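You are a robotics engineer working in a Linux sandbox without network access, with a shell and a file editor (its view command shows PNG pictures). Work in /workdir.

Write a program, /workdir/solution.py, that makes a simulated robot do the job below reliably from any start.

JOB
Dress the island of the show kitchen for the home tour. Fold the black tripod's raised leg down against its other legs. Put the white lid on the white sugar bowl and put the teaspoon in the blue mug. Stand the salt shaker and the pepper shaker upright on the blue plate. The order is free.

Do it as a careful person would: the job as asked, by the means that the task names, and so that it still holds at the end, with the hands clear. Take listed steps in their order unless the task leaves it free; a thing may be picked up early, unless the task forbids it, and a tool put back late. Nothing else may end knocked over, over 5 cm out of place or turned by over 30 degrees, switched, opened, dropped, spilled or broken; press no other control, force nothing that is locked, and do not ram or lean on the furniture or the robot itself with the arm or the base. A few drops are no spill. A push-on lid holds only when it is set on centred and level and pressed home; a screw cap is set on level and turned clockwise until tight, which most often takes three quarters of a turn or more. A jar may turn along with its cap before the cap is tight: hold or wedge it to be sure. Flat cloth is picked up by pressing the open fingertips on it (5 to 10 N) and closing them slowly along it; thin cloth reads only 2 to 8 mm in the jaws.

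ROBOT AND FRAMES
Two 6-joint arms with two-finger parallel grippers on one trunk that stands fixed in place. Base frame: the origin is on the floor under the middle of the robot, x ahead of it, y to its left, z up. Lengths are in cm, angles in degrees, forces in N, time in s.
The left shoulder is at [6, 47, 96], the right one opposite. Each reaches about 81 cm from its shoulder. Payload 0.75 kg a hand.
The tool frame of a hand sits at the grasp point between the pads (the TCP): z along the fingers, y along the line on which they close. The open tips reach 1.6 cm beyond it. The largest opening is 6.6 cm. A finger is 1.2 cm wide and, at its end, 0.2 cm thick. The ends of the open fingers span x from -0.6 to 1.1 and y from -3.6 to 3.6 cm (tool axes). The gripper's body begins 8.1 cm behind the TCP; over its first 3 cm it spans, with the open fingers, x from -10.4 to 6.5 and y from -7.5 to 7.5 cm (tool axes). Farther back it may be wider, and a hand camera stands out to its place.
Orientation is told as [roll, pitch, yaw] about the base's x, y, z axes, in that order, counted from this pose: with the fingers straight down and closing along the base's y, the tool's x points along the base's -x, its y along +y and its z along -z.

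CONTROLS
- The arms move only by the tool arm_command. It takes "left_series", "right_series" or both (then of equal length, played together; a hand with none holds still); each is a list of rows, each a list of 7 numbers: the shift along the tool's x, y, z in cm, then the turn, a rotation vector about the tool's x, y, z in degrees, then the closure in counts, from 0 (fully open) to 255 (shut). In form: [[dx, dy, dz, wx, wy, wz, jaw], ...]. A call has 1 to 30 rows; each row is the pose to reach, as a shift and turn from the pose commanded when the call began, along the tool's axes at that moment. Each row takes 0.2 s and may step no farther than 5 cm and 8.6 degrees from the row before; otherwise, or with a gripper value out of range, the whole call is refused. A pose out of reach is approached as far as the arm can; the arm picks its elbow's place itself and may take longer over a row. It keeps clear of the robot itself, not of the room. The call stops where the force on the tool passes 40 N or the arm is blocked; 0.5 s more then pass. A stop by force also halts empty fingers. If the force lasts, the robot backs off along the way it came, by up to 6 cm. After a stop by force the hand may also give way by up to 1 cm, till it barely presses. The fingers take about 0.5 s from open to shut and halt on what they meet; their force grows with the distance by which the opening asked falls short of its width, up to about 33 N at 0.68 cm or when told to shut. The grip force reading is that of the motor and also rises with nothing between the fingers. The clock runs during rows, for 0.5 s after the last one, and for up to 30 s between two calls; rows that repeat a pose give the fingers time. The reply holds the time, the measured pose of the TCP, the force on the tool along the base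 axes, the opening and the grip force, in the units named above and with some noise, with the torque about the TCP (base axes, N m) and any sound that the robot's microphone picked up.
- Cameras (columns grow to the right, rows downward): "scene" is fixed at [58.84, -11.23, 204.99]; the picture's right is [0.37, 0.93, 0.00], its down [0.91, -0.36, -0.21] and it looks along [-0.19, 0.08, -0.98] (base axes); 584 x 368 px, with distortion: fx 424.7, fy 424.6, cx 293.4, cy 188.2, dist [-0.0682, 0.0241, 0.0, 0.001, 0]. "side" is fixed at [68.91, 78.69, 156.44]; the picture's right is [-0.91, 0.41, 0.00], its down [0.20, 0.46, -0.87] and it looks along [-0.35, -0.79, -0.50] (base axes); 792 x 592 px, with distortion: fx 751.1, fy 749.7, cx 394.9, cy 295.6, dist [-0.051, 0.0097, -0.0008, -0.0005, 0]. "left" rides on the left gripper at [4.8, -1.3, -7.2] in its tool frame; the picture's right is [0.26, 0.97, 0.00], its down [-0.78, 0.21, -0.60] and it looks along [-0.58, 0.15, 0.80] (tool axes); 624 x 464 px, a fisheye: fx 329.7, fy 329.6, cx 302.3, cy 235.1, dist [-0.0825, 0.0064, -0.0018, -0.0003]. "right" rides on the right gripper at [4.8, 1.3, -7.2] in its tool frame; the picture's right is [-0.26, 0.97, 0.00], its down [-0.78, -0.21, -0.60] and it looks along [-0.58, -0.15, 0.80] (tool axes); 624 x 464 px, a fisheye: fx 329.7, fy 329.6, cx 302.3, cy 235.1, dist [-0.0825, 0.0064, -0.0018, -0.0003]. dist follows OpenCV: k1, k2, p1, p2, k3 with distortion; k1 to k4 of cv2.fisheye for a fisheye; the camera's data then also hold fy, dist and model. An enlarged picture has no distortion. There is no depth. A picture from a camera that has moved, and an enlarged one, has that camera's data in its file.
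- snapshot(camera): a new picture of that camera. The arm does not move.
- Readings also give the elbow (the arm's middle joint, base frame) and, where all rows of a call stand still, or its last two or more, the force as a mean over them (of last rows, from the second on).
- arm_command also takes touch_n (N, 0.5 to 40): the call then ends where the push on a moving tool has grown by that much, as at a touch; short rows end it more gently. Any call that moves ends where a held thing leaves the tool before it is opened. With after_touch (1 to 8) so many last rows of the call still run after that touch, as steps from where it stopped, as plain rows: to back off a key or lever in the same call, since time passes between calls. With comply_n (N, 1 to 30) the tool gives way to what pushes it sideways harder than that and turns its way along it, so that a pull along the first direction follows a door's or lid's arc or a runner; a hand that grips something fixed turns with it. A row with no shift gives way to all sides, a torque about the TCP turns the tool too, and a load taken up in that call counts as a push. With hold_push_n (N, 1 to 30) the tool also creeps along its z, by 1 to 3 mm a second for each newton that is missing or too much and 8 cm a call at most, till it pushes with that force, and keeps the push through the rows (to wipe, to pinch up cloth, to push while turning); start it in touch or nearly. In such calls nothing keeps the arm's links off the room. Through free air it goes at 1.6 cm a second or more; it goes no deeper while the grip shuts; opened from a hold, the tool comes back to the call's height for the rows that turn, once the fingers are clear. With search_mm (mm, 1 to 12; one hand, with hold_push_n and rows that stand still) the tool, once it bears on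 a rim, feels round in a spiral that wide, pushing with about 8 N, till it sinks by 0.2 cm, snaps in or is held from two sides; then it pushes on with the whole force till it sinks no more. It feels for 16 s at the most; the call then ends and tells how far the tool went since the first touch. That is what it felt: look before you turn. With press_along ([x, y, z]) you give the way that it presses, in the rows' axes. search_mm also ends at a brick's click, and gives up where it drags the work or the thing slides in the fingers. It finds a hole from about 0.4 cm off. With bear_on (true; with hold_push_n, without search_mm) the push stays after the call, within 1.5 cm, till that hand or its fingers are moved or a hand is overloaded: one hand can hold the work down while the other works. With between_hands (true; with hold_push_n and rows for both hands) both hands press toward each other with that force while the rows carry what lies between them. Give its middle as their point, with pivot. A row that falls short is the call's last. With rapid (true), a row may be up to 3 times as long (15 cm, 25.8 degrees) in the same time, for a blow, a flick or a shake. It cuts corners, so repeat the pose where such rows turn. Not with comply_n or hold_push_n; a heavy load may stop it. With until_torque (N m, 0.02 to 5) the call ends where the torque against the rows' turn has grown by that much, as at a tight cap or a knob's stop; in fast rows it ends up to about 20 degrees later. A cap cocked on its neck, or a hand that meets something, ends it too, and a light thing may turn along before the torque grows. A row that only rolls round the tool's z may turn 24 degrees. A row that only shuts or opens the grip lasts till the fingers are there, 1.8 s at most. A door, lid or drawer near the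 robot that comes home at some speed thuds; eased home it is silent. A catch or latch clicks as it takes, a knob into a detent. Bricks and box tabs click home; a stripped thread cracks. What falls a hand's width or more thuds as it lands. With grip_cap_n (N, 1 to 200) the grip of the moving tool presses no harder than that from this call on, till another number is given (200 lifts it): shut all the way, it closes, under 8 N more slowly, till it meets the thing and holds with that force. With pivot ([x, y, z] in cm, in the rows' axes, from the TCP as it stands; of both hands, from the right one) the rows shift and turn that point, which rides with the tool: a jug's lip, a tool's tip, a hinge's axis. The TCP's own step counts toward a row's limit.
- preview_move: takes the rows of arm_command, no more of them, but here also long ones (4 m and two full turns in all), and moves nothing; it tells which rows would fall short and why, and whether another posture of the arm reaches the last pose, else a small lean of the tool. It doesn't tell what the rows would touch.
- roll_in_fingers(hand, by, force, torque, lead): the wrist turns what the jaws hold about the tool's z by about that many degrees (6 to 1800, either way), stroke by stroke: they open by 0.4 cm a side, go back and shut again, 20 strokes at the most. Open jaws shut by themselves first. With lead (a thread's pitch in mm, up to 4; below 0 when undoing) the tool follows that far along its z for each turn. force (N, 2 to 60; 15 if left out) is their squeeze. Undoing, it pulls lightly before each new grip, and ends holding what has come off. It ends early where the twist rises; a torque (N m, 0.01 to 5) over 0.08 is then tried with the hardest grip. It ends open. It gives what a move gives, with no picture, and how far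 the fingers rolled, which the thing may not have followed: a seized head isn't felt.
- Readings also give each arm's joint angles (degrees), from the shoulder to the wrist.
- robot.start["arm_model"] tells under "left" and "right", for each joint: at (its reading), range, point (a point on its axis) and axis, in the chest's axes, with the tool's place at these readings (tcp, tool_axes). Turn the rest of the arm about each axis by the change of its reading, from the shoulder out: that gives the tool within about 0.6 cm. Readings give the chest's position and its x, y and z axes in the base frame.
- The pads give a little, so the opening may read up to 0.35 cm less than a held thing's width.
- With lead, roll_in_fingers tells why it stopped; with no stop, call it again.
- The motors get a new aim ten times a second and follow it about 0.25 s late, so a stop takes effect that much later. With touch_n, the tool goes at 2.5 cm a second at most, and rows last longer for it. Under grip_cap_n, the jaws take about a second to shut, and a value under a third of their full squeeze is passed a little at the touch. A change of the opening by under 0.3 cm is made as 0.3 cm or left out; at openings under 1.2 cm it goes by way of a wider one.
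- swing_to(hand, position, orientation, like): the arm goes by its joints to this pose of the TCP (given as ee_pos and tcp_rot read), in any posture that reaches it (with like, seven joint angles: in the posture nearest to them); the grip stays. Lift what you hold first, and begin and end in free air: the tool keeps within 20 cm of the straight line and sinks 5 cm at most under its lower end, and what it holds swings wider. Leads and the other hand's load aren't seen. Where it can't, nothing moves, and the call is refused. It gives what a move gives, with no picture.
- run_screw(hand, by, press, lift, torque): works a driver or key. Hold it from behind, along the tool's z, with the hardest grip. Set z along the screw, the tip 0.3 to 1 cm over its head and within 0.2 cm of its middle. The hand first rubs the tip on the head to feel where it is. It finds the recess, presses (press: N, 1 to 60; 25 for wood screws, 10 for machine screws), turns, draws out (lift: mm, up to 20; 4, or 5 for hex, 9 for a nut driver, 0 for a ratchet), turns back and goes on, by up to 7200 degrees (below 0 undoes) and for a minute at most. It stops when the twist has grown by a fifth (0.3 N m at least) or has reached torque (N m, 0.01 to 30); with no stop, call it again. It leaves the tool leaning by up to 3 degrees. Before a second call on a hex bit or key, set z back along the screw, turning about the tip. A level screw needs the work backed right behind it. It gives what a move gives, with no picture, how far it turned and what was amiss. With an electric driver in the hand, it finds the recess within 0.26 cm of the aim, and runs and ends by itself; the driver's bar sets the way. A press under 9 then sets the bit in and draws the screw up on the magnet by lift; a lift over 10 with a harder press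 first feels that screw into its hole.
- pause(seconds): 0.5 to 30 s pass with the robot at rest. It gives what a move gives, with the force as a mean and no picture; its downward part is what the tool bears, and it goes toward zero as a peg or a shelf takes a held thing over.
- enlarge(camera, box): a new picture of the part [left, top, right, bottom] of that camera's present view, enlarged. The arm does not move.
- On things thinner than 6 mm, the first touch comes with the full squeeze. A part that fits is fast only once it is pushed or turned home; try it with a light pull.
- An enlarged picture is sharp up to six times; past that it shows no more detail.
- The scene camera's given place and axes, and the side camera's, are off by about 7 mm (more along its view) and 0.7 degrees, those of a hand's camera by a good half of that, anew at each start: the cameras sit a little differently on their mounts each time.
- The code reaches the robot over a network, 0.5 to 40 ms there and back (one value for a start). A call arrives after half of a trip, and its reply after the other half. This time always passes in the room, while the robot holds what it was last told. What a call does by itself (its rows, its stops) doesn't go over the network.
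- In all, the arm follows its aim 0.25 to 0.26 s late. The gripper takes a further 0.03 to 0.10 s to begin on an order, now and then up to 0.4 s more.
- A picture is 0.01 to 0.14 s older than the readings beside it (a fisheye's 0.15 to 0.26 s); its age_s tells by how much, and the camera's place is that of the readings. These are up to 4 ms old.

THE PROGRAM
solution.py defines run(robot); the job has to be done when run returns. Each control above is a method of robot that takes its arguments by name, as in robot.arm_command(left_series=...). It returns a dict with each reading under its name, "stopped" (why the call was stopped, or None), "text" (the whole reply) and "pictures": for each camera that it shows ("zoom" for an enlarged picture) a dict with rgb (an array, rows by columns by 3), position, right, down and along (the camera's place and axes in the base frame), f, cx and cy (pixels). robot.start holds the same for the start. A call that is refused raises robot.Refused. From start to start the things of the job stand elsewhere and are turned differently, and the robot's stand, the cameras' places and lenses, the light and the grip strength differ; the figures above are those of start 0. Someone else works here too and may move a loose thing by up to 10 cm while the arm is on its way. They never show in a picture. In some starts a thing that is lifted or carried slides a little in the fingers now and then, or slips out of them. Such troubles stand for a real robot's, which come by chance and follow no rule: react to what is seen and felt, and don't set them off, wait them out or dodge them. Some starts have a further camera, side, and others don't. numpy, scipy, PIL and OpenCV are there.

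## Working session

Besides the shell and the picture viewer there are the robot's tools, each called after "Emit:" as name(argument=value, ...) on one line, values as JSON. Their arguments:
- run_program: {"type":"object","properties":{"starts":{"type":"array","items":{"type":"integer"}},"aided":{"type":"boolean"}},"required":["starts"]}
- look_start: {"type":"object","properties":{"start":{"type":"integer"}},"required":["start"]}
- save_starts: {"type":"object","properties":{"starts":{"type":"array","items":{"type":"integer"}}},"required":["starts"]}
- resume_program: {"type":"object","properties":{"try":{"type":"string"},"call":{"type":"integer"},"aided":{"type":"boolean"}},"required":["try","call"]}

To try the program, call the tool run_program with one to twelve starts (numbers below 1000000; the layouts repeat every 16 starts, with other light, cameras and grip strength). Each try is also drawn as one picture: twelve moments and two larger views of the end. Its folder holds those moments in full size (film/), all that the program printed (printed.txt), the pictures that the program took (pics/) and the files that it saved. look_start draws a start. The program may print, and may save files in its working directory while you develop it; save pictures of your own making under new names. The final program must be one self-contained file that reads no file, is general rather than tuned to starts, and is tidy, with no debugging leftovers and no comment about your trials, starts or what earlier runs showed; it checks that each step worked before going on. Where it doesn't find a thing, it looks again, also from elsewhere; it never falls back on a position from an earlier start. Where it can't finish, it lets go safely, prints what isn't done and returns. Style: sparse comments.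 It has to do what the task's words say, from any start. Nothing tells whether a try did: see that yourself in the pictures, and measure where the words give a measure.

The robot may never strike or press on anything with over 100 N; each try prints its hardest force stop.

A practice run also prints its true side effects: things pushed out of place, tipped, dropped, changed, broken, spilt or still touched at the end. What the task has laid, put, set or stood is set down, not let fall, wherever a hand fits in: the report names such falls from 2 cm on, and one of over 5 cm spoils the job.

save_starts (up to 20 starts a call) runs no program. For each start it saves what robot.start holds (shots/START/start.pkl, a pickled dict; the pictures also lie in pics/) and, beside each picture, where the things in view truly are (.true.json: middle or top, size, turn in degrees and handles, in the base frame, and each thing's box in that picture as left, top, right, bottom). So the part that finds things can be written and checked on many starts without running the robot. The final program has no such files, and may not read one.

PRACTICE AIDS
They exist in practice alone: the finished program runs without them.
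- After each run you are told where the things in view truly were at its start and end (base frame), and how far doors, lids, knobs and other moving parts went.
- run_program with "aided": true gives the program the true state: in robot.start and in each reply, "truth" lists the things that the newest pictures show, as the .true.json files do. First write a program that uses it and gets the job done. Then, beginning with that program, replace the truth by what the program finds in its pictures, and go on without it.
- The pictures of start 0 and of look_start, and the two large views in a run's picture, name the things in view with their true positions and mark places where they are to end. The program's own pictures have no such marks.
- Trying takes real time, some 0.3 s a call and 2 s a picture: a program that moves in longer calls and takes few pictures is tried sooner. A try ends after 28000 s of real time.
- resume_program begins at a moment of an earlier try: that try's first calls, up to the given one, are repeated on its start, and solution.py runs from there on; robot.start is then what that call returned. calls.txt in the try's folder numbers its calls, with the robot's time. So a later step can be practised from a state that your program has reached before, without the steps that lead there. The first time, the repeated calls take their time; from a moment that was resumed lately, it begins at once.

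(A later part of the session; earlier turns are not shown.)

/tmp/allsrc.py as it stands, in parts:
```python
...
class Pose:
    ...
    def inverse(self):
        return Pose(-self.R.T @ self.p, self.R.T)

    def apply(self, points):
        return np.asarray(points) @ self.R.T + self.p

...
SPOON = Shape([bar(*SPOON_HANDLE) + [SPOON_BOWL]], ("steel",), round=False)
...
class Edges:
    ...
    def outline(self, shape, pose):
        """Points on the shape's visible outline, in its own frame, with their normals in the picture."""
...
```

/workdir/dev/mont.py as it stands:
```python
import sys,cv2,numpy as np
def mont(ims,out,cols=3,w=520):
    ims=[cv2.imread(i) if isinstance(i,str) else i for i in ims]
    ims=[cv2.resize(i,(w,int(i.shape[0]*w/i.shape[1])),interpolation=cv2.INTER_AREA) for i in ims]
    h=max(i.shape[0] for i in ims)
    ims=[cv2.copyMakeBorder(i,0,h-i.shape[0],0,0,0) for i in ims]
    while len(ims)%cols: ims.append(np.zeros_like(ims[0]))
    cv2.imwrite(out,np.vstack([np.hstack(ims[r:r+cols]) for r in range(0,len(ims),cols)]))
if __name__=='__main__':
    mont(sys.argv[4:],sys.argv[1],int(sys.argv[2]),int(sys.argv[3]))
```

```bash
cd /workdir; cat dev/src/60_job.py dev/t_log.py dev/lib.py dev/build.sh dev/t_plan.py dev/t_things.py
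```

```text
# ---------------------------------------------------------------- the job

# Tool position (left arm; mirrored for the right), turn from the arm's own direction, tilt and roll.
CALIBRATION_VIEWS = [(42, 25, 114, 0, 0, 0), (35, 35, 115, 30, 50, 0), (50, 35, 114, 75, 50, 0),
                     (35, 20, 114, 90, 40, -165), (35, 35, 115, 45, 50, -150), (55, 20, 115, 0, 50, 150),
                     (35, 35, 115, -45, 40, 150), (40, 5, 114, -30, 50, 0)]
OVER_EVERYTHING = Obstacles(floor=TOP + 17.5)
OVER_THE_THINGS = Obstacles(floor=TOP + 10)
HOLDERS = {"bowl": (BOWL, 0.45), "mug": (MUG, 0.15), "plate": (PLATE, 0.4)}
FOLDED = 6
AWKWARD = 14


def parked(arm):
    return arm.joints_for(Pose(np.array([23, arm.outward * 64, 118.0]), hand_axes(arm.outward * 45, 0)))


def hidden_by(view, *bodies, margin=5):
    """A mask of what these (parts, pose) pairs cover in a view."""
    mask = np.zeros(view.rgb.shape[:2], np.uint8)
    for parts, pose in bodies:
        draw_parts(view, parts, pose, mask)
    return cv2.dilate(mask, disc(margin))


def slipped(held, x):
    """A held thing's pose in the tool's frame after sliding in x, z and y and turning about y, x and z."""
    dx, dz, about_y, dy, about_x, about_z = np.r_[x, np.zeros(6 - len(x))]
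    pad = np.array([PAD_X, 0, 0.8])
    return Pose(pad + (dx, dy, dz), from_rotvec([about_x, about_y, about_z])) @ held.shifted(-pad)


class Job:
    def __init__(self, robot):
        self.robot = robot
        self.arms = [Arm(robot, side) for side in ("left", "right")]
        self.scene = View(robot.start["pictures"]["scene"])
        self.grain = self.things = self.obstacles = None
        self.spoon_given = False

    def calibrate(self):
        for arm in self.arms:
            arm.swing(parked(arm))
        mosaic = overhead_mosaic(self.robot)
        grain, hand = GrainMap(mosaic), hand_points(FULL_GAP)
        for arm in self.arms:
            for x, y, z, turn, tilt, roll in CALIBRATION_VIEWS:
                place = np.array([x, y * arm.outward, z], float)
                azimuth = heading(place - arm.shoulder) - turn * arm.outward
                q = arm.joints_for(Pose(place, hand_axes(azimuth, tilt, roll * arm.outward)))
                path = q is not None and route(arm, arm.read, q, OVER_EVERYTHING, hand)
                if path:
                    arm.follow(path)
                    arm.look(grain, rough=True)
            self.park(arm, OVER_EVERYTHING)
        self.scene.pose = mosaic.pose.nudged(calibrate_overhead(self.arms, mosaic.pose))
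        self.grain = GrainMap(mosaic.placed(self.scene.pose))

    def rise(self, arm, obstacles, outline):
        """Lift the hand till it is over the obstacles' floor."""
        needed = Obstacles(floor=obstacles.floor).rise_needed(arm.pose.apply(outline), 1.0)
        for share in (1, 0.6, 0.3):
            q = raised(arm, arm.read, share * needed)
            path = q is not None and straight_path(arm, arm.read, q)
            if path and needed > 0.5:
                return arm.follow(path)

    def park(self, arm, obstacles):
        if norm(arm.pose.p - arm.true_pose(parked(arm)).p) > 3:
            hand = hand_points(round(arm.gap, 1))
            self.rise(arm, obstacles, hand)
            path = route(arm, arm.read, parked(arm), obstacles, hand)
            if path:
                arm.follow(path)
            else:
                self.rise(arm, OVER_EVERYTHING, hand)
        if not arm.aim_known or norm(arm.pose.p - arm.true_pose(parked(arm)).p) > 3:
            arm.swing(parked(arm))

    def overview(self):
        return Survey(overhead_mosaic(self.robot).placed(self.scene.pose))

    def survey(self):
        for arm in self.arms:
            self.park(arm, self.obstacles + OVER_THE_THINGS if self.obstacles else OVER_EVERYTHING)
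        self.things = find_things(self.overview())
        self.obstacles = self.things.obstacles()

    def glance(self, arm, point, *held):
        """The edges in an enlarged overhead picture round a point, without the hand and what it holds."""
        size = np.array(self.scene.rgb.shape[1::-1])
        span = size * 0.07 * self.scene.focal[0] / (self.scene.pose.p[2] - TOP)
        corner = np.clip(self.scene.project(point) - span / 2, 0, size - 1 - span)
        picture = self.robot.enlarge(camera="scene", box=np.r_[corner, corner + span].tolist())["pictures"]["zoom"]
        view = View(picture).placed(self.scene.pose)
        return Edges(view, hidden_by(view, (HAND_PARTS + finger_parts(arm.gap), arm.pose), *held))

    def close_up(self, arm):
        view = arm.look(self.grain)
        return Edges(view, hidden_by(view, (finger_parts(arm.gap), arm.pose)))

    @staticmethod
    def confirm(edges, name, shape, pose, least):
        """The pose of a thing that should still be about where it was found."""
        spread = [0.6, 0.6] if shape.round and pose.R[2, 2] > 0.9 else [0.6, 0.6, 5]
        x, score = edges.search(shape, on_counter(pose), spread)
        if score < least or (np.abs(x) > 1.5 * np.array(spread)).any():
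            raise Trouble(f"the {name} is not where it was")
        return on_counter(pose)(x)

    def in_hand(self, arm, cargo, held):
        """The held thing's pose in the tool's frame."""
        if not 0.5 * cargo.width - 0.2 < arm.gap < cargo.width + 0.6:
            raise Trouble(f"the {cargo.name} is not between the fingers")
        edges, tool = self.close_up(arm), arm.pose

        def placing(x):
            return tool @ slipped(held, x)

        x, _ = edges.search(cargo.shape, placing, [0.9, 0.9, 12])
        x = edges.refine(cargo.shape, placing, np.r_[x, 0, 0, 0], [2, 2, 30, 0.4, 6, 6])
        return slipped(held, x) if edges.score(cargo.shape, placing(x)) > 0.2 else held

    def fold_leg(self):
        arm, axes, path = plan_fold(self.arms, self.things)
        arm.open_to(0)
        arm.follow(path)
        hub = self.things.tripod.apply([6, 0, 3])
        tripod = self.confirm(self.glance(arm, hub), "tripod", TRIPOD, self.things.tripod, 0.2)
        widest = min(self.things.opening + 8, WIDEST_OPENING)
        arm.move(pressing(tripod, widest, axes), within=0.2)
        arc = [arm.joints_for(pressing(tripod, opening, axes)) for opening in np.linspace(widest, 0, 24)]
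        if any(q is None for q in arc):
            raise Trouble("the tripod's leg is out of reach")
        arm.follow(arc, learn=False)
        arm.move(pressing(tripod, 0, axes, beyond=0.5), step=0.3, learn=False)
        arm.move(backed(pressing(tripod, 15, axes), 2), learn=False)

    def take(self, cargo, plan):
        """Grasp and lift; returns the thing's pose in the tool's frame."""
        arm, thing = plan.arm, plan.pick.thing
        arm.open_to(cargo.wide)
        arm.follow(plan.approach)
        thing = self.confirm(self.close_up(arm), cargo.name, cargo.shape, thing, 0.2)
        arm.move(backed(thing @ plan.grip, 1.2), within=0.15)
        thing = self.confirm(self.close_up(arm), cargo.name, cargo.shape, thing, 0.2)
        arm.move(thing @ plan.grip, step=0.4, within=0.12)
        arm.open_to(cargo.width + 0.3, rows=4)
        arm.open_to(0, rows=4)
        if abs(arm.gap - cargo.width + 0.15) > 0.45:
            raise Trouble(f"the fingers missed the {cargo.name}")
        held = arm.pose.inverse() @ thing
        self.obstacles = self.things.obstacles(plan.source)
        arm.move(arm.pose.shifted(LIFT * UP), step=0.6)
        return held

    def set_down(self, arm, cargo, held, place, hover):
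        """Lower a held thing from above its place and let go of it there."""
        for _ in range(4):
            arm.move((place @ held.inverse()).shifted(min(hover, 1.2) * UP), within=0.06)
            held = self.in_hand(arm, cargo, held)
            arm.move((place @ held.inverse()).shifted(1.1 * UP), within=0.06)
            arm.move((place @ held.inverse()).shifted(-0.1 * UP), step=0.25, learn=False)
            held = self.in_hand(arm, cargo, held)
            if abs((arm.pose @ held).p[2] - place.p[2]) < 0.3:
                break
        else:
            raise Trouble(f"the {cargo.name} does not come to rest")
        arm.open_to(cargo.width + 0.4, rows=3)
        arm.open_to(cargo.loose, rows=2)
        self.obstacles += Obstacles.around(cargo.shape, place)
        arm.move(backed(arm.pose), step=0.8)

    def carry(self, cargo, sources, aim):
        goal = aim(self.arms, self.things)
        plan = plan_transfer(self.arms, cargo, sources, goal, self.things)
        if plan is None or plan.cost > AWKWARD:
            staged = plan_staging(self.arms, cargo, sources[0], goal, self.things)
            plan = staged if staged and (plan is None or staged.cost < plan.cost - 3) else plan
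        if plan is None:
            raise Trouble(f"no safe way found to carry the {cargo.name}")
        arm, goal = plan.arm, plan.goal
        held = self.in_hand(arm, cargo, self.take(cargo, plan))
        place, path = plan_delivery(arm, cargo, held.inverse(), goal, self.obstacles)
        arm.follow(path)
        held, place = self.in_hand(arm, cargo, held), place.thing
        if goal.holder:
            before = getattr(self.things, goal.holder)
            edges = self.glance(arm, before.p, (cargo.shape.parts, arm.pose @ held))
            place = place.shifted(self.confirm(edges, goal.holder, HOLDERS[goal.holder][0], before, 0.2).p - before.p)
        arm.move((place @ held.inverse()).shifted(goal.hover * UP), within=0.3)
        self.set_down(arm, cargo, held, place, goal.hover)
        self.spoon_given |= goal.holder == "mug"

    def open_steps(self):
        things, steps = self.things, {}
        loose = [shaker for shaker in things.shakers if not things.on_plate(shaker)]
        if things.tripod and things.opening > FOLDED:
            steps["leg"] = self.fold_leg
        if things.lid and things.bowl:
            steps["lid"] = lambda: self.carry(LID_CARGO, [things.lid], on_bowl)
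        if things.spoon and things.mug:
            steps["spoon"] = lambda: self.carry(SPOON_CARGO, [things.spoon], in_mug)
        if loose and things.plate:
            steps["shakers"] = lambda: self.carry(SHAKER_CARGO, loose, on_plate)
        return steps

    def run(self):
        self.calibrate()
        tries = dict.fromkeys(("leg", "lid", "spoon", "shakers"), 0)
        for _ in range(9):
            self.survey()
            steps = {name: step for name, step in self.open_steps().items() if tries[name] < (1 if name == "leg" else 3)}
            if not steps:
                break
            name = next(iter(steps))
            tries[name] += 1
            try:
                steps[name]()
            except Trouble as trouble:
                print(trouble)
                for arm in self.arms:
                    if norm(arm.pose.p - arm.true_pose(parked(arm)).p) > 3:
                        arm.open_to(min(arm.gap + 2, FULL_GAP))
                        arm.move(backed(arm.pose, 3))


def run(robot):
    Job(robot).run()


# ---- development logging (not part of the final program)
import pickle as _pk, time as _tm, traceback as _tb
np.set_printoptions(precision=2, suppress=True, linewidth=200)
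_LOG = {"n": 0, "t0": _tm.time(), "rec": [], "clock": 0}
def _log(*a):
    with open("log.txt", "a") as f: print("%4d/%4d" % (_tm.time() - _LOG["t0"], _LOG["clock"]), *a, file=f)
def _wrap(owner, name, after):
    get = (lambda: globals()[name]) if owner is None else (lambda: owner.__dict__[name])
    raw = get(); static = isinstance(raw, staticmethod); fn = raw.__func__ if static else raw
    def w(*a, **k):
        try: r = fn(*a, **k)
        except Trouble as e:
            if not getattr(e, "seen", 0): _log("TROUBLE in", name, e); e.seen = 1
            raise
        after(r, *a, **k); return r
    if owner is None: globals()[name] = w
    else: setattr(owner, name, staticmethod(w) if static else w)
def _name(shape): return next((k for k, v in globals().items() if v is shape), "?")
def _tr(r, arm, reply):
    _LOG["clock"] = reply.get("clock", 0); arm.force = np.array(reply[arm.side + "_contact_force"]); arm.gf = reply[arm.side + "_grasp_force"]
_wrap(Arm, "take_readings", _tr)
_wrap(Arm, "command", lambda *a, **k: None)
_wrap(Arm, "line", lambda *a, **k: None)
_wrap(Arm, "follow", lambda r, arm, path, learn=True: _log("   follow", arm.side[0], len(path), "at", arm.pose.p, "err", (arm.pose.p - arm.true_pose(path[-1]).p), "q", arm.read.round().astype(int), "F", arm.force.round().astype(int), "gap", arm.gap))
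_wrap(Arm, "open_to", lambda r, arm, gap, rows=1: _log("   jaw", round(gap, 2), "->", arm.gap, arm.gf))
def _shot(edges, shape, pose, tag):
    _LOG["n"] += 1; v = edges.view
    im = np.ascontiguousarray(v.rgb[..., ::-1]); im = (255 * (im / 255.) ** .75).astype(np.uint8)
    cv2.drawContours(im, cv2.findContours(edges.hidden, cv2.RETR_LIST, cv2.CHAIN_APPROX_NONE)[0], -1, (255, 128, 0), 1)
    for p in v.project(pose.apply(edges.outline(shape, pose)[0][::3])): cv2.circle(im, (int(round(p[0])), int(round(p[1]))), 1, (0, 0, 255), -1)
    cv2.putText(im, "%d %s" % (_LOG["n"], tag), (5, 20), 0, .6, (0, 255, 0), 2)
    cv2.imwrite("v%02d.jpg" % _LOG["n"], im)
    _pk.dump(dict(view=v.__dict__ | {"pose": (v.pose.p, v.pose.R)}, hidden=np.packbits(edges.hidden), shape=_name(shape), pose=(pose.p, pose.R), tag=tag), open("v%02d.pkl" % _LOG["n"], "wb"))
    return _LOG["n"]
def _search(r, edges, shape, placing, spread, tries=600):
    if not isinstance(edges, Survey):
        _LOG["last"] = edges; pose = placing(r[0])
        _log("  search #%d" % _shot(edges, shape, pose, "%s %.2f" % (_name(shape), r[1])), _name(shape), r[0], "score %.2f" % r[1], "pts", len(edges.outline(shape, pose)[0]), "at", pose.p)
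_wrap(Edges, "search", _search)
def _held(r, job, arm, cargo, held):
    w = arm.pose @ r
    _log("  in_hand", "shift", r.apply(held.inverse().apply([.3, 0, .8])) - [.3, 0, .8], "turn", to_rotvec(r.R @ held.R.T), "score %.2f" % _LOG["last"].score(cargo.shape, w), "world", w.p, "z", w.R[:, 2], "gap", arm.gap)
_wrap(Job, "in_hand", _held)
_wrap(Job, "confirm", lambda *a, **k: None)
def _things(r, survey):
    _LOG["n"] += 1
    cv2.imwrite("s%02d.jpg" % _LOG["n"], survey.view.rgb[..., ::-1], [1, 95])
    _pk.dump(survey.view.__dict__ | {"pose": (survey.view.pose.p, survey.view.pose.R), "rgb": None}, open("s%02d.pkl" % _LOG["n"], "wb"))
    _log("SURVEY #%d" % _LOG["n"], {k: (v.p[:2].round(2).tolist() if isinstance(v, Pose) else [s.p.round(2).tolist() for s in v] if isinstance(v, list) else v) for k, v in r.__dict__.items() if k != "clutter"})
_wrap(None, "find_things", _things)
_wrap(None, "plan_transfer", lambda r, arms, cargo, src, goal, th: _log("PLAN", cargo.name, goal.holder, r and (r.arm.side, round(r.cost, 1), round(angle_between((r.pick.thing @ r.grip).R[:, 2], -UP)))))
_wrap(None, "plan_delivery", lambda r, *a: _log("DELIVER", r[0].thing.p, round(r[0].cost, 1), len(r[1])))
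_wrap(None, "plan_fold", lambda r, *a: _log("FOLD", r[0].side))
_wrap(Job, "calibrate", lambda r, job: _log("CALIBRATED", [len(a.sightings) for a in job.arms], [round(a.sight_errors(a.calibration).std(), 2) for a in job.arms]))
_run = run
def run(robot):
    try: _run(robot)
    except Exception: _log(_tb.format_exc()); print(_tb.format_exc()[-600:])
    _log("END")
"""dev helper: load the sources as one module and rebuild saved data"""
import glob,pickle,json,sys,types
sys.path.insert(0,'/workdir/dev')
src=''.join(open(f).read() for f in sorted(glob.glob('/workdir/dev/src/[0-9]*.py')))
open('/tmp/allsrc.py','w').write(src)
sys.path.insert(0,'/tmp')
from allsrc import *
import allsrc
from mont import mont
np.set_printoptions(precision=2,suppress=True,linewidth=170)
def mkview(d):
    v=View.__new__(View); v.__dict__.update(d); v.pose=Pose(*d['pose']); return v
def truth(i):
    T={}
    for f in glob.glob(f'/workdir/shots/{i%16}/pics/*.true.json'):
        for t in json.load(open(f))['things']: T[t['name']]=t
    return T
def load(folder):
    D=pickle.load(open(f'/workdir/runs/{folder}/data.pkl','rb'))
    m=mkview(D['mosaic']); m.pose=m.pose.nudged(D['change']); D['m']=m
    return D
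def bgr(x): return np.ascontiguousarray(x[...,::-1])
def crop(view,point,half,scale):
    c=view.project(point); M=np.array([[scale,0,half*scale-scale*c[0]],[0,scale,half*scale-scale*c[1]]],float)
    im=cv2.warpAffine(view.rgb,M,(int(2*half*scale),)*2,flags=cv2.INTER_CUBIC)
    return bgr(im),(lambda P: view.project(P)*scale+M[:,2])
def dots(im,px,col=(0,0,255),r=1):
    for p in np.reshape(px,(-1,2)):
        if np.isfinite(p).all() and abs(p).max()<1e5: cv2.circle(im,(int(round(p[0])),int(round(p[1]))),r,col,-1)
FOLD={0:'008_start0',**{i:f'009_start{i}' for i in range(1,9)},**{i:f'010_start{i}' for i in range(9,16)}}
def circle(c,r,z,n=48):
    a=np.linspace(0,2*np.pi,n,endpoint=False); return np.c_[c[0]+r*np.cos(a),c[1]+r*np.sin(a),np.full(n,z)]
def mugaxis(T):
    t=T['mug']; a=np.radians(t['yaw']); return np.array(t['centre'][:2])-1.85*np.array([np.cos(a),np.sin(a)])
class Fake:
    def __init__(s,start): s.start=start
def arms_of(D):
    arms=[Arm(Fake(D['start']),s) for s in ('left','right')]
    for a,c in zip(arms,D['cal']): a.calibration=c
    return arms
def plane(v,o,e1,e2,r1,r2,s,step=1):
    u=np.arange(*r1,s); z=np.arange(r2[1],r2[0],-s)
    G=o+u[None,:,None]*e1+z[:,None,None]*e2
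    im=bgr(v.sample(G)[0]).copy(); im=(255*(im/255.)**0.6).astype(np.uint8)
    for k in range(int(np.ceil(r1[0]/step))*step,int(r1[1])+1,step):
        for h in range(int(np.ceil(r2[0]/step))*step,int(r2[1])+1,step): cv2.drawMarker(im,(int((k-r1[0])/s),int((r2[1]-h)/s)),(0,0,255) if k%10 and h%10 else (0,255,0),cv2.MARKER_CROSS,7)
    return im
def gauge(i):
    R,t=json.load(open(f'/workdir/runs/{FOLD[i%16]}/gauge.json')); return lambda c:np.array(R)@np.array(c)[:2]+t
def survey_of(folder,n):
    d=pickle.load(open(f'/workdir/runs/{folder}/s{n:02d}.pkl','rb')); v=mkview(d); v.rgb=bgr(cv2.imread(f'/workdir/runs/{folder}/s{n:02d}.jpg')); return Survey(v)
def edges_of(folder,n):
    d=pickle.load(open(f'/workdir/runs/{folder}/v{n:02d}.pkl','rb')); v=mkview(d['view']); h,w=v.rgb.shape[:2]
    return Edges(v,np.unpackbits(d['hidden'])[:h*w].reshape(h,w).copy()),Pose(*d['pose']),d
#!/bin/bash
cd /workdir; cat dev/src/[0-9]*.py "$@" > solution.py; python -c "import solution"
import sys,time; sys.path.insert(0,'/workdir/dev')
from lib import *
def parked(a): return a.joints_for(Pose(np.array([23,a.outward*64,118.]),hand_axes(a.outward*45,0)))
def tilt(R): return round(angle_between(R[:,2],-UP))
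for i in range(int(sys.argv[1]),16,2):
    D=load(FOLD[i]); th=pickle.load(open(f'/workdir/dev/th{i}.pkl','rb')); arms=arms_of(D)
    for a in arms: a.read=parked(a)
    th.opening=0
    def go(cargo,src,aim):
        t=time.time(); goal=aim(arms,th)
        T=plan_transfer(arms,cargo,src,goal,th)
        if T is None or T.cost>14:
            S=plan_staging(arms,cargo,src[0],goal,th); print(i,'  staging',T and T.cost,S and (round(S.cost,1),S.place.thing.p-src[0].p,heading(S.place.thing.R[:,0])-heading(src[0].R[:,0]),tilt((S.pick.thing@S.grip).R)),round(time.time()-t,1))
            if S is None: return
            th.spoon=S.place.thing; T=plan_transfer(arms,cargo,[th.spoon],goal,th)
        if T is None: print(i,'FAIL'); return
        print(i,' ',cargo.name,T.arm.side,'cost %.1f (%.1f %.1f)'%(T.cost,T.pick.cost,T.place.cost),tilt((T.pick.thing@T.grip).R),tilt((T.place.thing@T.grip).R),T.pick.joints[0][2:].round(),T.place.joints[0][2:].round(),round(time.time()-t,1),flush=True)
        return T
    th.lid=None; th.covered=True
    go(SPOON_CARGO,[th.spoon],in_mug)
import sys,time; sys.path.insert(0,'/workdir/dev')
from lib import *
for i in range(int(sys.argv[1]),16,2):
    D=load(FOLD[i]); t=time.time(); S=Survey(D['m']); th=find_things(S); t=time.time()-t
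    pickle.dump(th,open(f'/workdir/dev/th{i}.pkl','wb'))
    im=bgr(S.view.rgb).copy(); g=Grid(.1)
    for x,y,r,top in th.obstacles().posts: cv2.circle(im,tuple(int(v) for v in g.cells([x,y])[::-1]),int(r*10),(0,0,255) if top>TOP+11.9 else (0,255,0),2)
    cv2.imwrite(f'/tmp/c{i}.png',im)
    print(i,round(t,1),len(th.clutter.posts),[k for k,v in th.__dict__.items() if v is None],len(th.shakers),flush=True)
```

View /workdir/start0/pics/000_side.png

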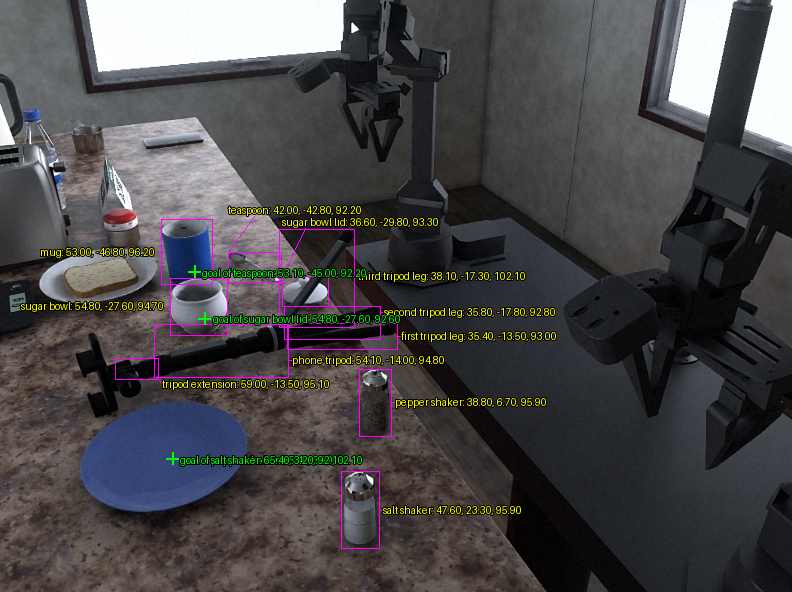

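```bash
cd /workdir; ls runs | tail -3; ls runs/012_start5 | head -80 | tr '\n' ' '; grep -n "PLAN\|TROUBLE\|SURVEY\|FOLD\|CALIB" runs/012_start5/log.txt | cut -c1-150
```

```text
010_start9
011_start4
012_start5
calls.txt film film.png log.txt pics printed.txt s01.jpg s01.pkl s03.jpg s03.pkl s11.jpg s11.pkl s15.jpg s15.pkl s19.jpg s19.pkl s30.jpg s30.pkl s36.jpg s36.pkl s42.jpg s42.pkl s50.jpg s50.pkl solution.py v02.jpg v02.pkl v04.jpg v04.pkl v05.jpg v05.pkl v06.jpg v06.pkl v07.jpg v07.pkl v08.jpg v08.pkl v09.jpg v09.pkl v10.jpg v10.pkl v12.jpg v12.pkl v13.jpg v13.pkl v14.jpg v14.pkl v16.jpg v16.pkl v17.jpg v17.pkl v18.jpg v18.pkl v20.jpg v20.pkl v21.jpg v21.pkl v22.jpg v22.pkl v23.jpg v23.pkl v24.jpg v24.pkl v25.jpg v25.pkl v26.jpg v26.pkl v27.jpg v27.pkl v28.jpg v28.pkl v29.jpg v29.pkl v31.jpg v31.pkl v32.jpg v32.pkl v33.jpg v33.pkl v34.jpg 19: 194/ 221 CALIBRATED [8, 8] [np.float64(0.28), np.float64(0.3)]
20: 224/ 221 SURVEY #1 {'tripod': [39.97, -10.31], 'opening': 45, 'lid': [39.93, -25.26], 'bowl': [64.55, -24.89], 'covered': False, 'mug': [44.12, -4
21: 225/ 221 FOLD right
31: 302/ 289 SURVEY #3 {'tripod': [39.98, -10.38], 'opening': 1, 'lid': [39.93, -25.26], 'bowl': [64.55, -24.89], 'covered': False, 'mug': [44.12, -45
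32: 302/ 289 PLAN lid bowl ('right', np.float64(0.8), 45)
69: 414/ 380 SURVEY #11 {'tripod': [39.96, -10.37], 'opening': 2, 'lid': None, 'bowl': [64.62, -24.91], 'covered': False, 'mug': [44.12, -45.34], 'spo
70: 415/ 380 PLAN teaspoon mug ('right', np.float64(4.0), 46)
82: 454/ 432 TROUBLE in plan_delivery no safe way found to set the teaspoon down
87: 493/ 445 SURVEY #15 {'tripod': [39.97, -10.37], 'opening': 2, 'lid': None, 'bowl': [64.62, -24.91], 'covered': False, 'mug': [44.12, -45.34], 'spo
88: 494/ 445 PLAN teaspoon mug ('right', np.float64(4.0), 46)
100: 535/ 499 TROUBLE in plan_delivery no safe way found to set the teaspoon down
105: 576/ 513 SURVEY #19 {'tripod': [39.98, -10.38], 'opening': 1, 'lid': None, 'bowl': [64.62, -24.91], 'covered': False, 'mug': [44.12, -45.34], 'sp
106: 577/ 513 PLAN teaspoon mug ('right', np.float64(4.0), 46)
156: 692/ 622 TROUBLE in command the right arm stopped: stopped in row 4 (right hand): the force on the tool passed its limit at 40 N (the readings ar
161: 735/ 636 SURVEY #30 {'tripod': [39.98, -10.38], 'opening': 1, 'lid': None, 'bowl': [64.62, -24.91], 'covered': False, 'mug': [44.05, -45.37], 'sp
162: 738/ 636 PLAN shaker plate ('left', np.float64(0.4), 54)
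179: 787/ 698 TROUBLE in confirm the plate is not where it was
184: 830/ 720 SURVEY #36 {'tripod': [39.98, -10.38], 'opening': 1, 'lid': None, 'bowl': [64.62, -24.91], 'covered': False, 'mug': [44.03, -45.41], 'sp
185: 832/ 720 PLAN shaker plate ('left', np.float64(4.2), 61)
206: 896/ 788 TROUBLE in line the left arm cannot move straight there
211: 954/ 827 SURVEY #42 {'tripod': [39.98, -10.38], 'opening': 1, 'lid': None, 'bowl': [64.62, -24.91], 'covered': False, 'mug': [44.03, -45.42], 'sp
212: 954/ 827 PLAN shaker plate ('left', np.float64(0.7), 54)
252:1085/ 932 SURVEY #50 {'tripod': [39.96, -10.37], 'opening': 2, 'lid': None, 'bowl': [64.62, -24.91], 'covered': False, 'mug': [44.03, -45.41], 'sp
```

```bash
cd /workdir; sed -n '32,68p;162,183p' runs/012_start5/log.txt | cut -c1-170
```

```text
 302/ 289 PLAN lid bowl ('right', np.float64(0.8), 45)
 313/ 312    jaw 4.6 -> 4.6 0.0
 321/ 324    follow r 52 at [ 36.52 -23.37  98.88] err [-0.08 -0.04 -0.  ] q [ 58   5 109 -44  73 105] F [1 2 6] gap 4.6
 323/ 324   search #4 LID [0.03 0.04] score 0.97 pts 631 at [ 39.96 -25.22  91.5 ]
 324/ 326    follow r 6 at [ 38.84 -24.58  96.24] err [-0.11  0.05  0.05] q [ 54   7 111 -46  67 107] F [1 3 6] gap 4.6
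 326/ 326   search #5 LID [-0.03  0.03] score 0.95 pts 765 at [ 39.94 -25.2   91.5 ]
 328/ 329    follow r 5 at [ 39.63 -24.94  95.33] err [-0.04  0.1  -0.01] q [ 53   8 112 -48  65 107] F [1 4 7] gap 4.6
 329/ 331    jaw 2.2 -> 2.2 0.1
 331/ 333    jaw 0 -> 1.82 33.0
 333/ 335    follow r 5 at [ 39.58 -24.99  96.82] err [-0.07  0.06 -0.18] q [ 53   7 110 -46  67 105] F [ 0  0 -9] gap 1.82
 335/ 335   search #6 LID [-0.03 -0.01  0.47] score 0.93 pts 645 at [ 39.83 -25.11  93.15]
 335/ 335   in_hand shift [-0.02 -0.03 -0.04] turn [ 0.44 -0.13  0.34] score 0.94 world [ 39.82 -25.14  93.16] z [ 0. -0.  1.] gap 1.82
 335/ 335 DELIVER [ 64.55 -24.89  97.3 ] 0.9 22
 342/ 341    follow r 22 at [ 64.25 -24.9  102.79] err [-0.01 -0.09 -0.17] q [ 29  33  58 -32  59  53] F [4 4 6] gap 1.82
 344/ 341   search #7 LID [-0.    0.06  0.14] score 0.81 pts 663 at [ 64.56 -25.01  99.26]
 344/ 341   in_hand shift [-0.   -0.01  0.08] turn [ 0.65 -0.07  0.52] score 0.82 world [ 64.58 -25.04  99.24] z [-0.  0.  1.] gap 1.82
 346/ 341   search #8 BOWL [0.09 0.05] score 0.98 pts 186 at [ 64.64 -24.84  91.5 ]
 348/ 344    follow r 1 at [ 64.28 -24.77 102.8 ] err [-0.02 -0.03 -0.2 ] q [ 29  33  58 -31  58  52] F [-21 -11  -6] gap 1.82
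 350/ 345    follow r 3 at [ 64.38 -24.87 102.45] err [ 0.08 -0.13  0.24] q [ 29  33  59 -32  57  53] F [24 14  4] gap 1.82
 351/ 346    follow r 1 at [ 64.27 -24.66 102.24] err [-0.03  0.07  0.03] q [ 29  33  60 -32  57  53] F [23 13  2] gap 1.82
 352/ 347    follow r 1 at [ 64.35 -24.64 102.27] err [0.05 0.1  0.06] q [ 29  33  60 -32  57  54] F [1 1 3] gap 1.82
 354/ 349    follow r 1 at [ 64.27 -24.77 102.08] err [-0.03 -0.03 -0.13] q [ 29  33  60 -32  57  53] F [-16  -9  -5] gap 1.82
 355/ 350    follow r 1 at [ 64.22 -24.72 102.17] err [-0.08  0.02 -0.03] q [ 29  33  60 -32  57  53] F [-20 -13  -6] gap 1.82
 357/ 350   search #9 LID [-0.01 -0.03 -0.03] score 0.81 pts 660 at [ 64.53 -24.83  98.46]
 357/ 350   in_hand shift [-0.01  0.01 -0.03] turn [ 0.11 -0.09 -0.13] score 0.81 world [ 64.54 -24.83  98.46] z [0. 0. 1.] gap 1.82
 360/ 352    follow r 1 at [ 64.33 -24.62 102.01] err [ 0.02  0.12 -0.07] q [ 29  33  60 -32  57  54] F [5 3 6] gap 1.82
 361/ 353    follow r 1 at [ 64.2  -24.83 101.96] err [-0.11 -0.09 -0.12] q [ 29  33  60 -32  57  53] F [21 13  2] gap 1.82
 362/ 354    follow r 1 at [ 64.39 -24.71 102.24] err [0.08 0.04 0.16] q [ 29  33  60 -32  57  53] F [-21 -11  -4] gap 1.82
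 363/ 355    follow r 1 at [ 64.37 -24.69 102.06] err [ 0.06  0.06 -0.03] q [ 29  33  60 -32  56  53] F [5 3 5] gap 1.82
 364/ 356    follow r 1 at [ 64.31 -24.74 102.1 ] err [-0.    0.01  0.01] q [ 29  33  60 -32  57  53] F [ 2  1 -8] gap 1.82
 368/ 359    follow r 7 at [ 64.28 -24.72 101.08] err [-0.03  0.02  0.2 ] q [ 29  33  62 -33  55  55] F [-2 -1  4] gap 1.82
 370/ 359   search #10 LID [-0.04  0.01  0.33] score 0.67 pts 647 at [ 64.64 -24.82  97.42]
 370/ 359   in_hand shift [-0.05 -0.02  0.01] turn [-0.03  0.31  0.36] score 0.67 world [ 64.64 -24.83  97.42] z [ 0.   -0.01  1.  ] gap 1.82
 373/ 362    jaw 2.3 -> 2.36 0.0
 373/ 363    jaw 3.6 -> 3.65 0.2
 375/ 366    follow r 8 at [ 60.87 -23.85 104.7 ] err [0.04 0.06 0.1 ] q [ 32  27  65 -34  59  56] F [21 12  4] gap 3.65
 387/ 380    follow r 62 at [ 22.93 -64.12 117.96] err [-0.07 -0.12 -0.04] q [-46 -18  85   3 113  -2] F [ 9 -8 10] gap 3.65
 738/ 636 PLAN shaker plate ('left', np.float64(0.4), 54)
 749/ 663    jaw 6.6 -> 6.61 0.1
 762/ 680    follow l 75 at [31.81  3.55 99.65] err [-0.22  0.12 -0.01] q [ -78   29   77   54   83 -103] F [ 1 -4  6] gap 6.61
 764/ 680   search #31 SHAKER [0.01 0.06] score 0.62 pts 362 at [36.02  4.56 91.5 ]
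 766/ 683    follow l 6 at [34.92  4.3  97.4 ] err [-0.1   0.01 -0.02] q [ -74   30   79   56   78 -104] F [ 1 -4  6] gap 6.61
 768/ 683   search #32 SHAKER [-0.02  0.  ] score 0.59 pts 520 at [36.    4.56 91.5 ]
 769/ 685    follow l 5 at [35.92  4.56 96.61] err [-0.02  0.01 -0.11] q [ -73   31   79   56   77 -104] F [-1 -4  5] gap 6.61
 770/ 687    jaw 4.1 -> 4.1 0.1
 772/ 689    jaw 0 -> 3.72 33.1
 774/ 691    follow l 5 at [35.82  4.82 97.97] err [-0.16  0.24 -0.27] q [ -73   30   78   55   79 -102] F [  0   1 -10] gap 3.72
 776/ 691   search #33 SHAKER [-0.33  0.24  0.8 ] score 0.52 pts 498 at [36.12  4.91 93.16]
 776/ 691   in_hand shift [-0.34  0.01  0.24] turn [2.91 0.76 1.94] score 0.54 world [36.11  4.94 93.17] z [ 0.02 -0.    1.  ] gap 3.72
 776/ 691 DELIVER [64.72 19.71 92.1 ] 0.3 25
 784/ 698    follow l 25 at [64.17 19.52 99.14] err [-0.15 -0.04 -0.36] q [-37  41  57  53  59 -74] F [-9  5  0] gap 2.93
 786/ 698   search #34 SHAKER [ 0.59 -0.8  -3.8 ] score 0.41 pts 468 at [63.85 19.45 94.37]
 786/ 698   in_hand shift [ 0.61  0.02 -0.8 ] turn [-0.17 -4.57 -0.15] score 0.43 world [63.89 19.48 94.35] z [-0.07 -0.03  1.  ] gap 2.93
 787/ 698   search #35 PLATE [0.69 0.6 ] score 0.04 pts 708 at [62.89 18.86 91.5 ]
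 787/ 698 TROUBLE in confirm the plate is not where it was
 789/ 701    jaw 4.93 -> 4.9 0.0
 790/ 702    follow l 5 at [ 62.03  18.79 101.47] err [0.16 0.05 0.57] q [-39  37  60  53  60 -75] F [ 21 -16   1] gap 4.9
 791/ 704    follow l 2 at [ 62.03  18.74 104.21] err [-0.   -0.05  0.08] q [-39  36  56  51  63 -71] F [ 2 -2 -7] gap 4.9
 803/ 720    follow l 69 at [ 23.07  64.36 118.19] err [0.07 0.36 0.19] q [ 45 -17  84   1 113   1] F [9 6 9] gap 4.9
```

```bash
cd /workdir; python dev/mont.py /tmp/m.png 4 400 runs/012_start5/v0{4,5,6,7,9}.jpg runs/012_start5/v{20,21,22,23,25,31,32,33,34,35,47}.jpg; echo ok
```

```text
ok
```

View /tmp/m.png

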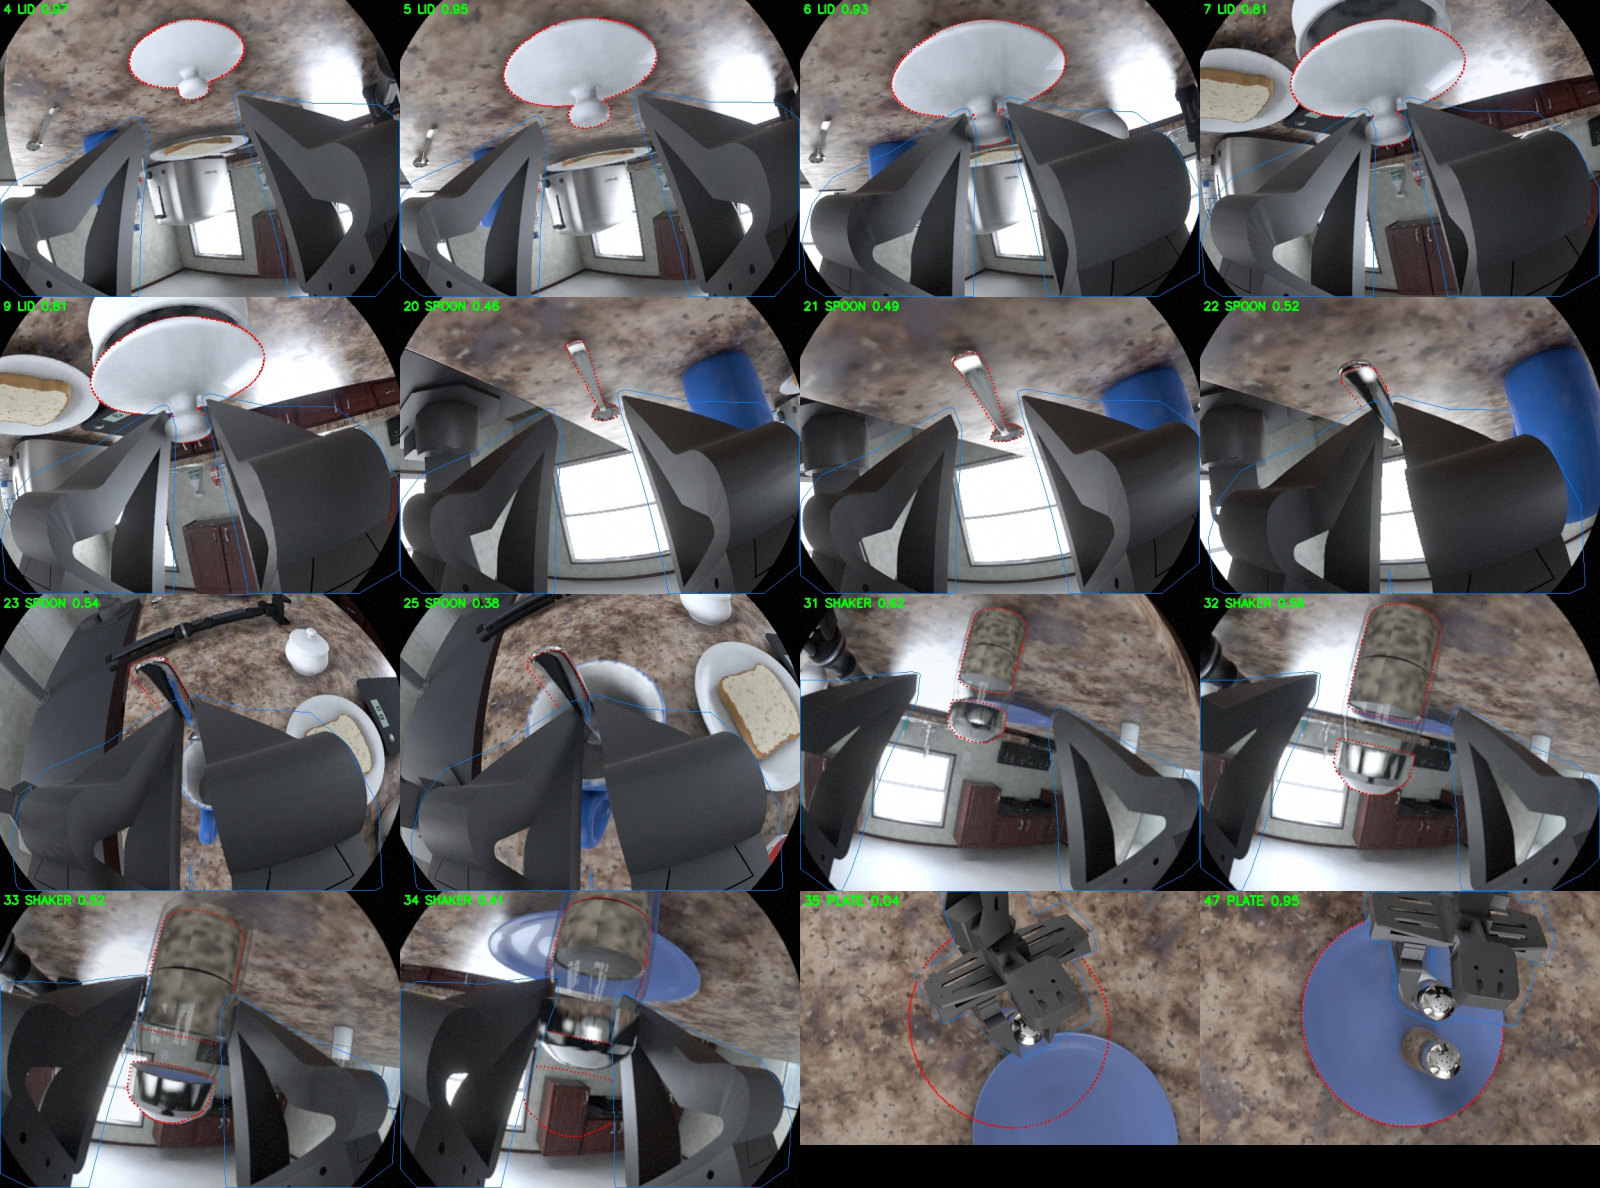

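```bash
cd /workdir; for d in runs/009_* runs/010_*; do echo $d $(stat -c %y $d/pics/* | sort | sed -n '1p;$p' | cut -c12-19) $(stat -c %y $d/film.png | cut -c12-19) $(tail -1 $d/calls.txt | cut -c1-60); done; grep -n "jaw 0 \|jaw 1" runs/012_start5/log.txt; sed -n '106,156p' runs/012_start5/log.txt | grep -v follow | cut -c1-170; sed -n '212,251p' runs/012_start5/log.txt | grep -v follow | cut -c1-170
```

```text
runs/009_start1 00:00:00 00:00:00 00:00:00 59 153.4 s arm_command
runs/009_start2 00:00:00 00:00:00 00:00:00 62 152.8 s arm_command
runs/009_start3 00:00:00 00:00:00 00:00:00 64 158.4 s arm_command
runs/009_start4 00:00:00 00:00:00 00:00:00 55 152.7 s arm_command
runs/009_start5 00:00:00 00:00:00 00:00:00 59 152.8 s arm_command
runs/009_start6 00:00:00 00:00:00 00:00:00 60 152.1 s arm_command
runs/009_start7 00:00:00 00:00:00 00:00:00 54 151.9 s arm_command
runs/009_start8 00:00:00 00:00:00 00:00:00 59 153.0 s arm_command
runs/010_start10 00:00:00 00:00:00 00:00:00 64 158.0 s arm_command
runs/010_start11 00:00:00 00:00:00 00:00:00 60 154.8 s arm_command
runs/010_start12 00:00:00 00:00:00 00:00:00 59 151.8 s arm_command
runs/010_start13 00:00:00 00:00:00 00:00:00 59 155.6 s arm_command
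runs/010_start14 00:00:00 00:00:00 00:00:00 58 152.8 s arm_command
runs/010_start15 00:00:00 00:00:00 00:00:00 58 154.3 s arm_command
runs/010_start9 00:00:00 00:00:00 00:00:00 59 152.5 s arm_command
22: 234/ 244    jaw 0 -> 0.0 26.2
40: 331/ 333    jaw 0 -> 1.82 33.0
77: 440/ 418    jaw 1.15 -> 1.14 0.0
78: 450/ 430    jaw 0 -> 0.68 10.6
95: 520/ 485    jaw 1.15 -> 1.1 0.2
96: 531/ 497    jaw 0 -> 0.68 13.1
115: 605/ 555    jaw 1.15 -> 1.18 1.0
116: 616/ 566    jaw 0 -> 0.68 15.2
170: 772/ 689    jaw 0 -> 3.72 33.1
197: 871/ 771    jaw 0 -> 3.69 32.7
220: 983/ 869    jaw 0 -> 3.69 32.7
 577/ 513 PLAN teaspoon mug ('right', np.float64(4.0), 46)
 585/ 534    jaw 3.2 -> 3.19 0.0
 596/ 545   search #20 SPOON [-0.06 -0.17  0.09] score 0.46 pts 188 at [ 33.15 -43.61  91.5 ]
 601/ 550   search #21 SPOON [-0.05 -0.16 -0.79] score 0.49 pts 224 at [ 33.1  -43.77  91.5 ]
 605/ 555    jaw 1.15 -> 1.18 1.0
 616/ 566    jaw 0 -> 0.68 15.2
 620/ 568   search #22 SPOON [-0.4  -0.54 -8.01] score 0.52 pts 96 at [ 33.1  -43.78  94.36]
 620/ 568   in_hand shift [-0.41 -0.1  -0.34] turn [-0.11 -7.42  1.2 ] score 0.50 world [ 32.95 -43.9   94.2 ] z [0.   0.13 0.99] gap 0.68
 620/ 568 DELIVER [ 44.12 -46.14  99.4 ] 3.0 44
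 635/ 579   search #23 SPOON [ 0.57 -0.56  2.82] score 0.54 pts 121 at [ 43.97 -46.37 110.53]
 635/ 579   in_hand shift [ 0.59 -0.01 -0.41] turn [ 1.39  3.92 -1.63] score 0.57 world [ 43.96 -46.16 110.5 ] z [ 0.04 -0.96 -0.27] gap 0.68
 637/ 579   search #24 MUG [0.01 0.02] score 0.86 pts 542 at [ 44.13 -45.32  91.5 ]
 645/ 587   search #25 SPOON [-0.04 -0.28 -4.71] score 0.38 pts 129 at [ 44.11 -46.58 100.59]
 645/ 587   in_hand shift [-0.13  0.14 -0.48] turn [-0.19 -6.95 -2.  ] score 0.44 world [ 44.31 -46.91 100.58] z [ 0.02 -1.   -0.09] gap 0.65
 658/ 597   search #26 SPOON [-0.4  -0.33 -8.71] score 0.47 pts 126 at [ 44.06 -46.92  98.98]
 658/ 597   in_hand shift [-0.32  0.06 -0.39] turn [-1.97 -7.17  0.97] score 0.41 world [ 44.14 -46.87  99.08] z [-0.03 -1.   -0.08] gap 0.65
 665/ 601   search #27 SPOON [0.5  0.41 3.  ] score 0.41 pts 146 at [ 44.14 -45.44 100.98]
 665/ 601   in_hand shift [ 0.4  -0.08  0.53] turn [ 1.06  1.2  -0.49] score 0.45 world [ 44.07 -45.43 100.86] z [ 0.02 -0.97 -0.23] gap 0.65
 676/ 609   search #28 SPOON [-0.18 -0.3  -6.41] score 0.45 pts 146 at [ 44.16 -46.75  99.21]
 676/ 609   in_hand shift [-0.3   0.05 -0.26] turn [ 0.12 -9.76 -1.97] score 0.40 world [ 44.27 -46.89  99.05] z [ 0.02 -1.   -0.04] gap 0.65
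 682/ 613   search #29 SPOON [-0.02 -0.34 -9.28] score 0.40 pts 152 at [ 44.07 -46.9  100.59]
 682/ 613   in_hand shift [-0.09  0.03 -0.35] turn [  0.76 -13.09  -1.72] score 0.40 world [ 44.16 -47.1  100.52] z [ 0.03 -1.    0.02] gap 0.65
 692/ 622 TROUBLE in command the right arm stopped: stopped in row 4 (right hand): the force on the tool passed its limit at 40 N (the readings are from after the stop); 
 954/ 827 PLAN shaker plate ('left', np.float64(0.7), 54)
 963/ 848    jaw 6.6 -> 6.57 0.2
 973/ 859   search #43 SHAKER [-0.02 -0.05] score 0.59 pts 368 at [42.15 33.26 91.5 ]
 977/ 862   search #44 SHAKER [ 0.07 -0.02] score 0.60 pts 515 at [42.22 33.24 91.5 ]
 981/ 867    jaw 4.1 -> 4.07 0.0
 983/ 869    jaw 0 -> 3.69 32.7
 988/ 871   search #45 SHAKER [ 0.08  0.09 -5.3 ] score 0.45 pts 520 at [42.47 33.5  93.23]
 988/ 871   in_hand shift [ 0.05 -0.    0.11] turn [ 0.93 -5.2   0.47] score 0.45 world [42.49 33.51 93.23] z [-0.05 -0.06  1.  ] gap 3.69
 988/ 871 DELIVER [71.8 25.  92.1] 0.4 24
1003/ 883   search #46 SHAKER [0.43 0.67 1.74] score 0.71 pts 475 at [71.88 25.   93.8 ]
1003/ 883   in_hand shift [0.44 0.   0.65] turn [1.   1.5  1.62] score 0.73 world [71.89 25.07 93.8 ] z [ 0.02 -0.02  1.  ] gap 3.61
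1004/ 883   search #47 PLATE [ 0.08 -0.01] score 0.95 pts 647 at [74.39 23.54 91.5 ]
1021/ 899   search #48 SHAKER [-0.07  0.04  2.49] score 0.63 pts 477 at [71.75 25.13 93.31]
1021/ 899   in_hand shift [-0.01 -0.    0.01] turn [0.75 1.23 0.63] score 0.60 world [71.81 25.12 93.29] z [ 0.02 -0.01  1.  ] gap 3.61
1032/ 908   search #49 SHAKER [-0.03  0.05 -0.05] score 0.61 pts 471 at [71.88 24.96 91.87]
1032/ 908   in_hand shift [-0.03  0.03  0.06] turn [-0.81  0.01 -0.76] score 0.62 world [71.89 24.98 91.87] z [ 0.01 -0.    1.  ] gap 3.61
1035/ 911    jaw 4.2 -> 4.22 0.1
1036/ 913    jaw 5.6 -> 5.62 0.1
```

```bash
cd /workdir; cat > /tmp/a.py <<'E'
import sys; sys.path.insert(0,'/workdir/dev')
from lib import *
fs=[]
for n in (12,13,14,20,21,22,23,25):
    e,pose,d=edges_of('012_start5',n)
    im,P=crop(e.view,pose.apply([-4.5,0,.3]),110,2)
    im=(255*(im/255.)**.7).astype(np.uint8)
    dots(im,P(pose.apply(e.outline(SPOON,pose)[0][::3])))
    cv2.putText(im,str(n),(5,20),0,.7,(0,255,0),2)
    cv2.imwrite(f'/tmp/z{n}.png',im); fs.append(f'/tmp/z{n}.png')
    print(n,pose.inverse().apply(e.view.pose.p))
import os; os.system('python dev/mont.py /tmp/m.png 4 440 '+' '.join(fs))
E
python /tmp/a.py; grep -i -A12 teaspoon shots/5/pics/000_scene.true.json | tr -d ' \n' | cut -c1-400
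```

```text
12 [-15.38   1.14   6.87]
13 [-12.89   1.33   4.31]
14 [-11.39   1.25   3.11]
20 [-15.49   1.44   6.94]
21 [-12.66   1.22   4.19]
22 [-11.14   1.38   3.63]
23 [-10.73   1.42   3.16]
25 [-10.45   1.35   3.61]
{"time_s":0.0,"things":[{"name":"thirdtripodleg","centre":[33.1,-12.3,102.1],"handles":[[30.4,-13.1,104.5]],"moves":"turns","axis":[-0.12,0.98,0.17],"pivot":[39.9,-10.4,95.8],"now":45.0,"shut_open":[0.0,52.0],"box":[237,154,264,207]},{"name":"sugarbowllid","centre":[40.0,-25.0,93.3],"size":[7.8,7.8,3.6],"yaw":-48.0,"tilt":0,"foot_top_z":[91.5,95.1],"handles":[[40.0,-25.0,94.7]],"box":[203,202,228,
```

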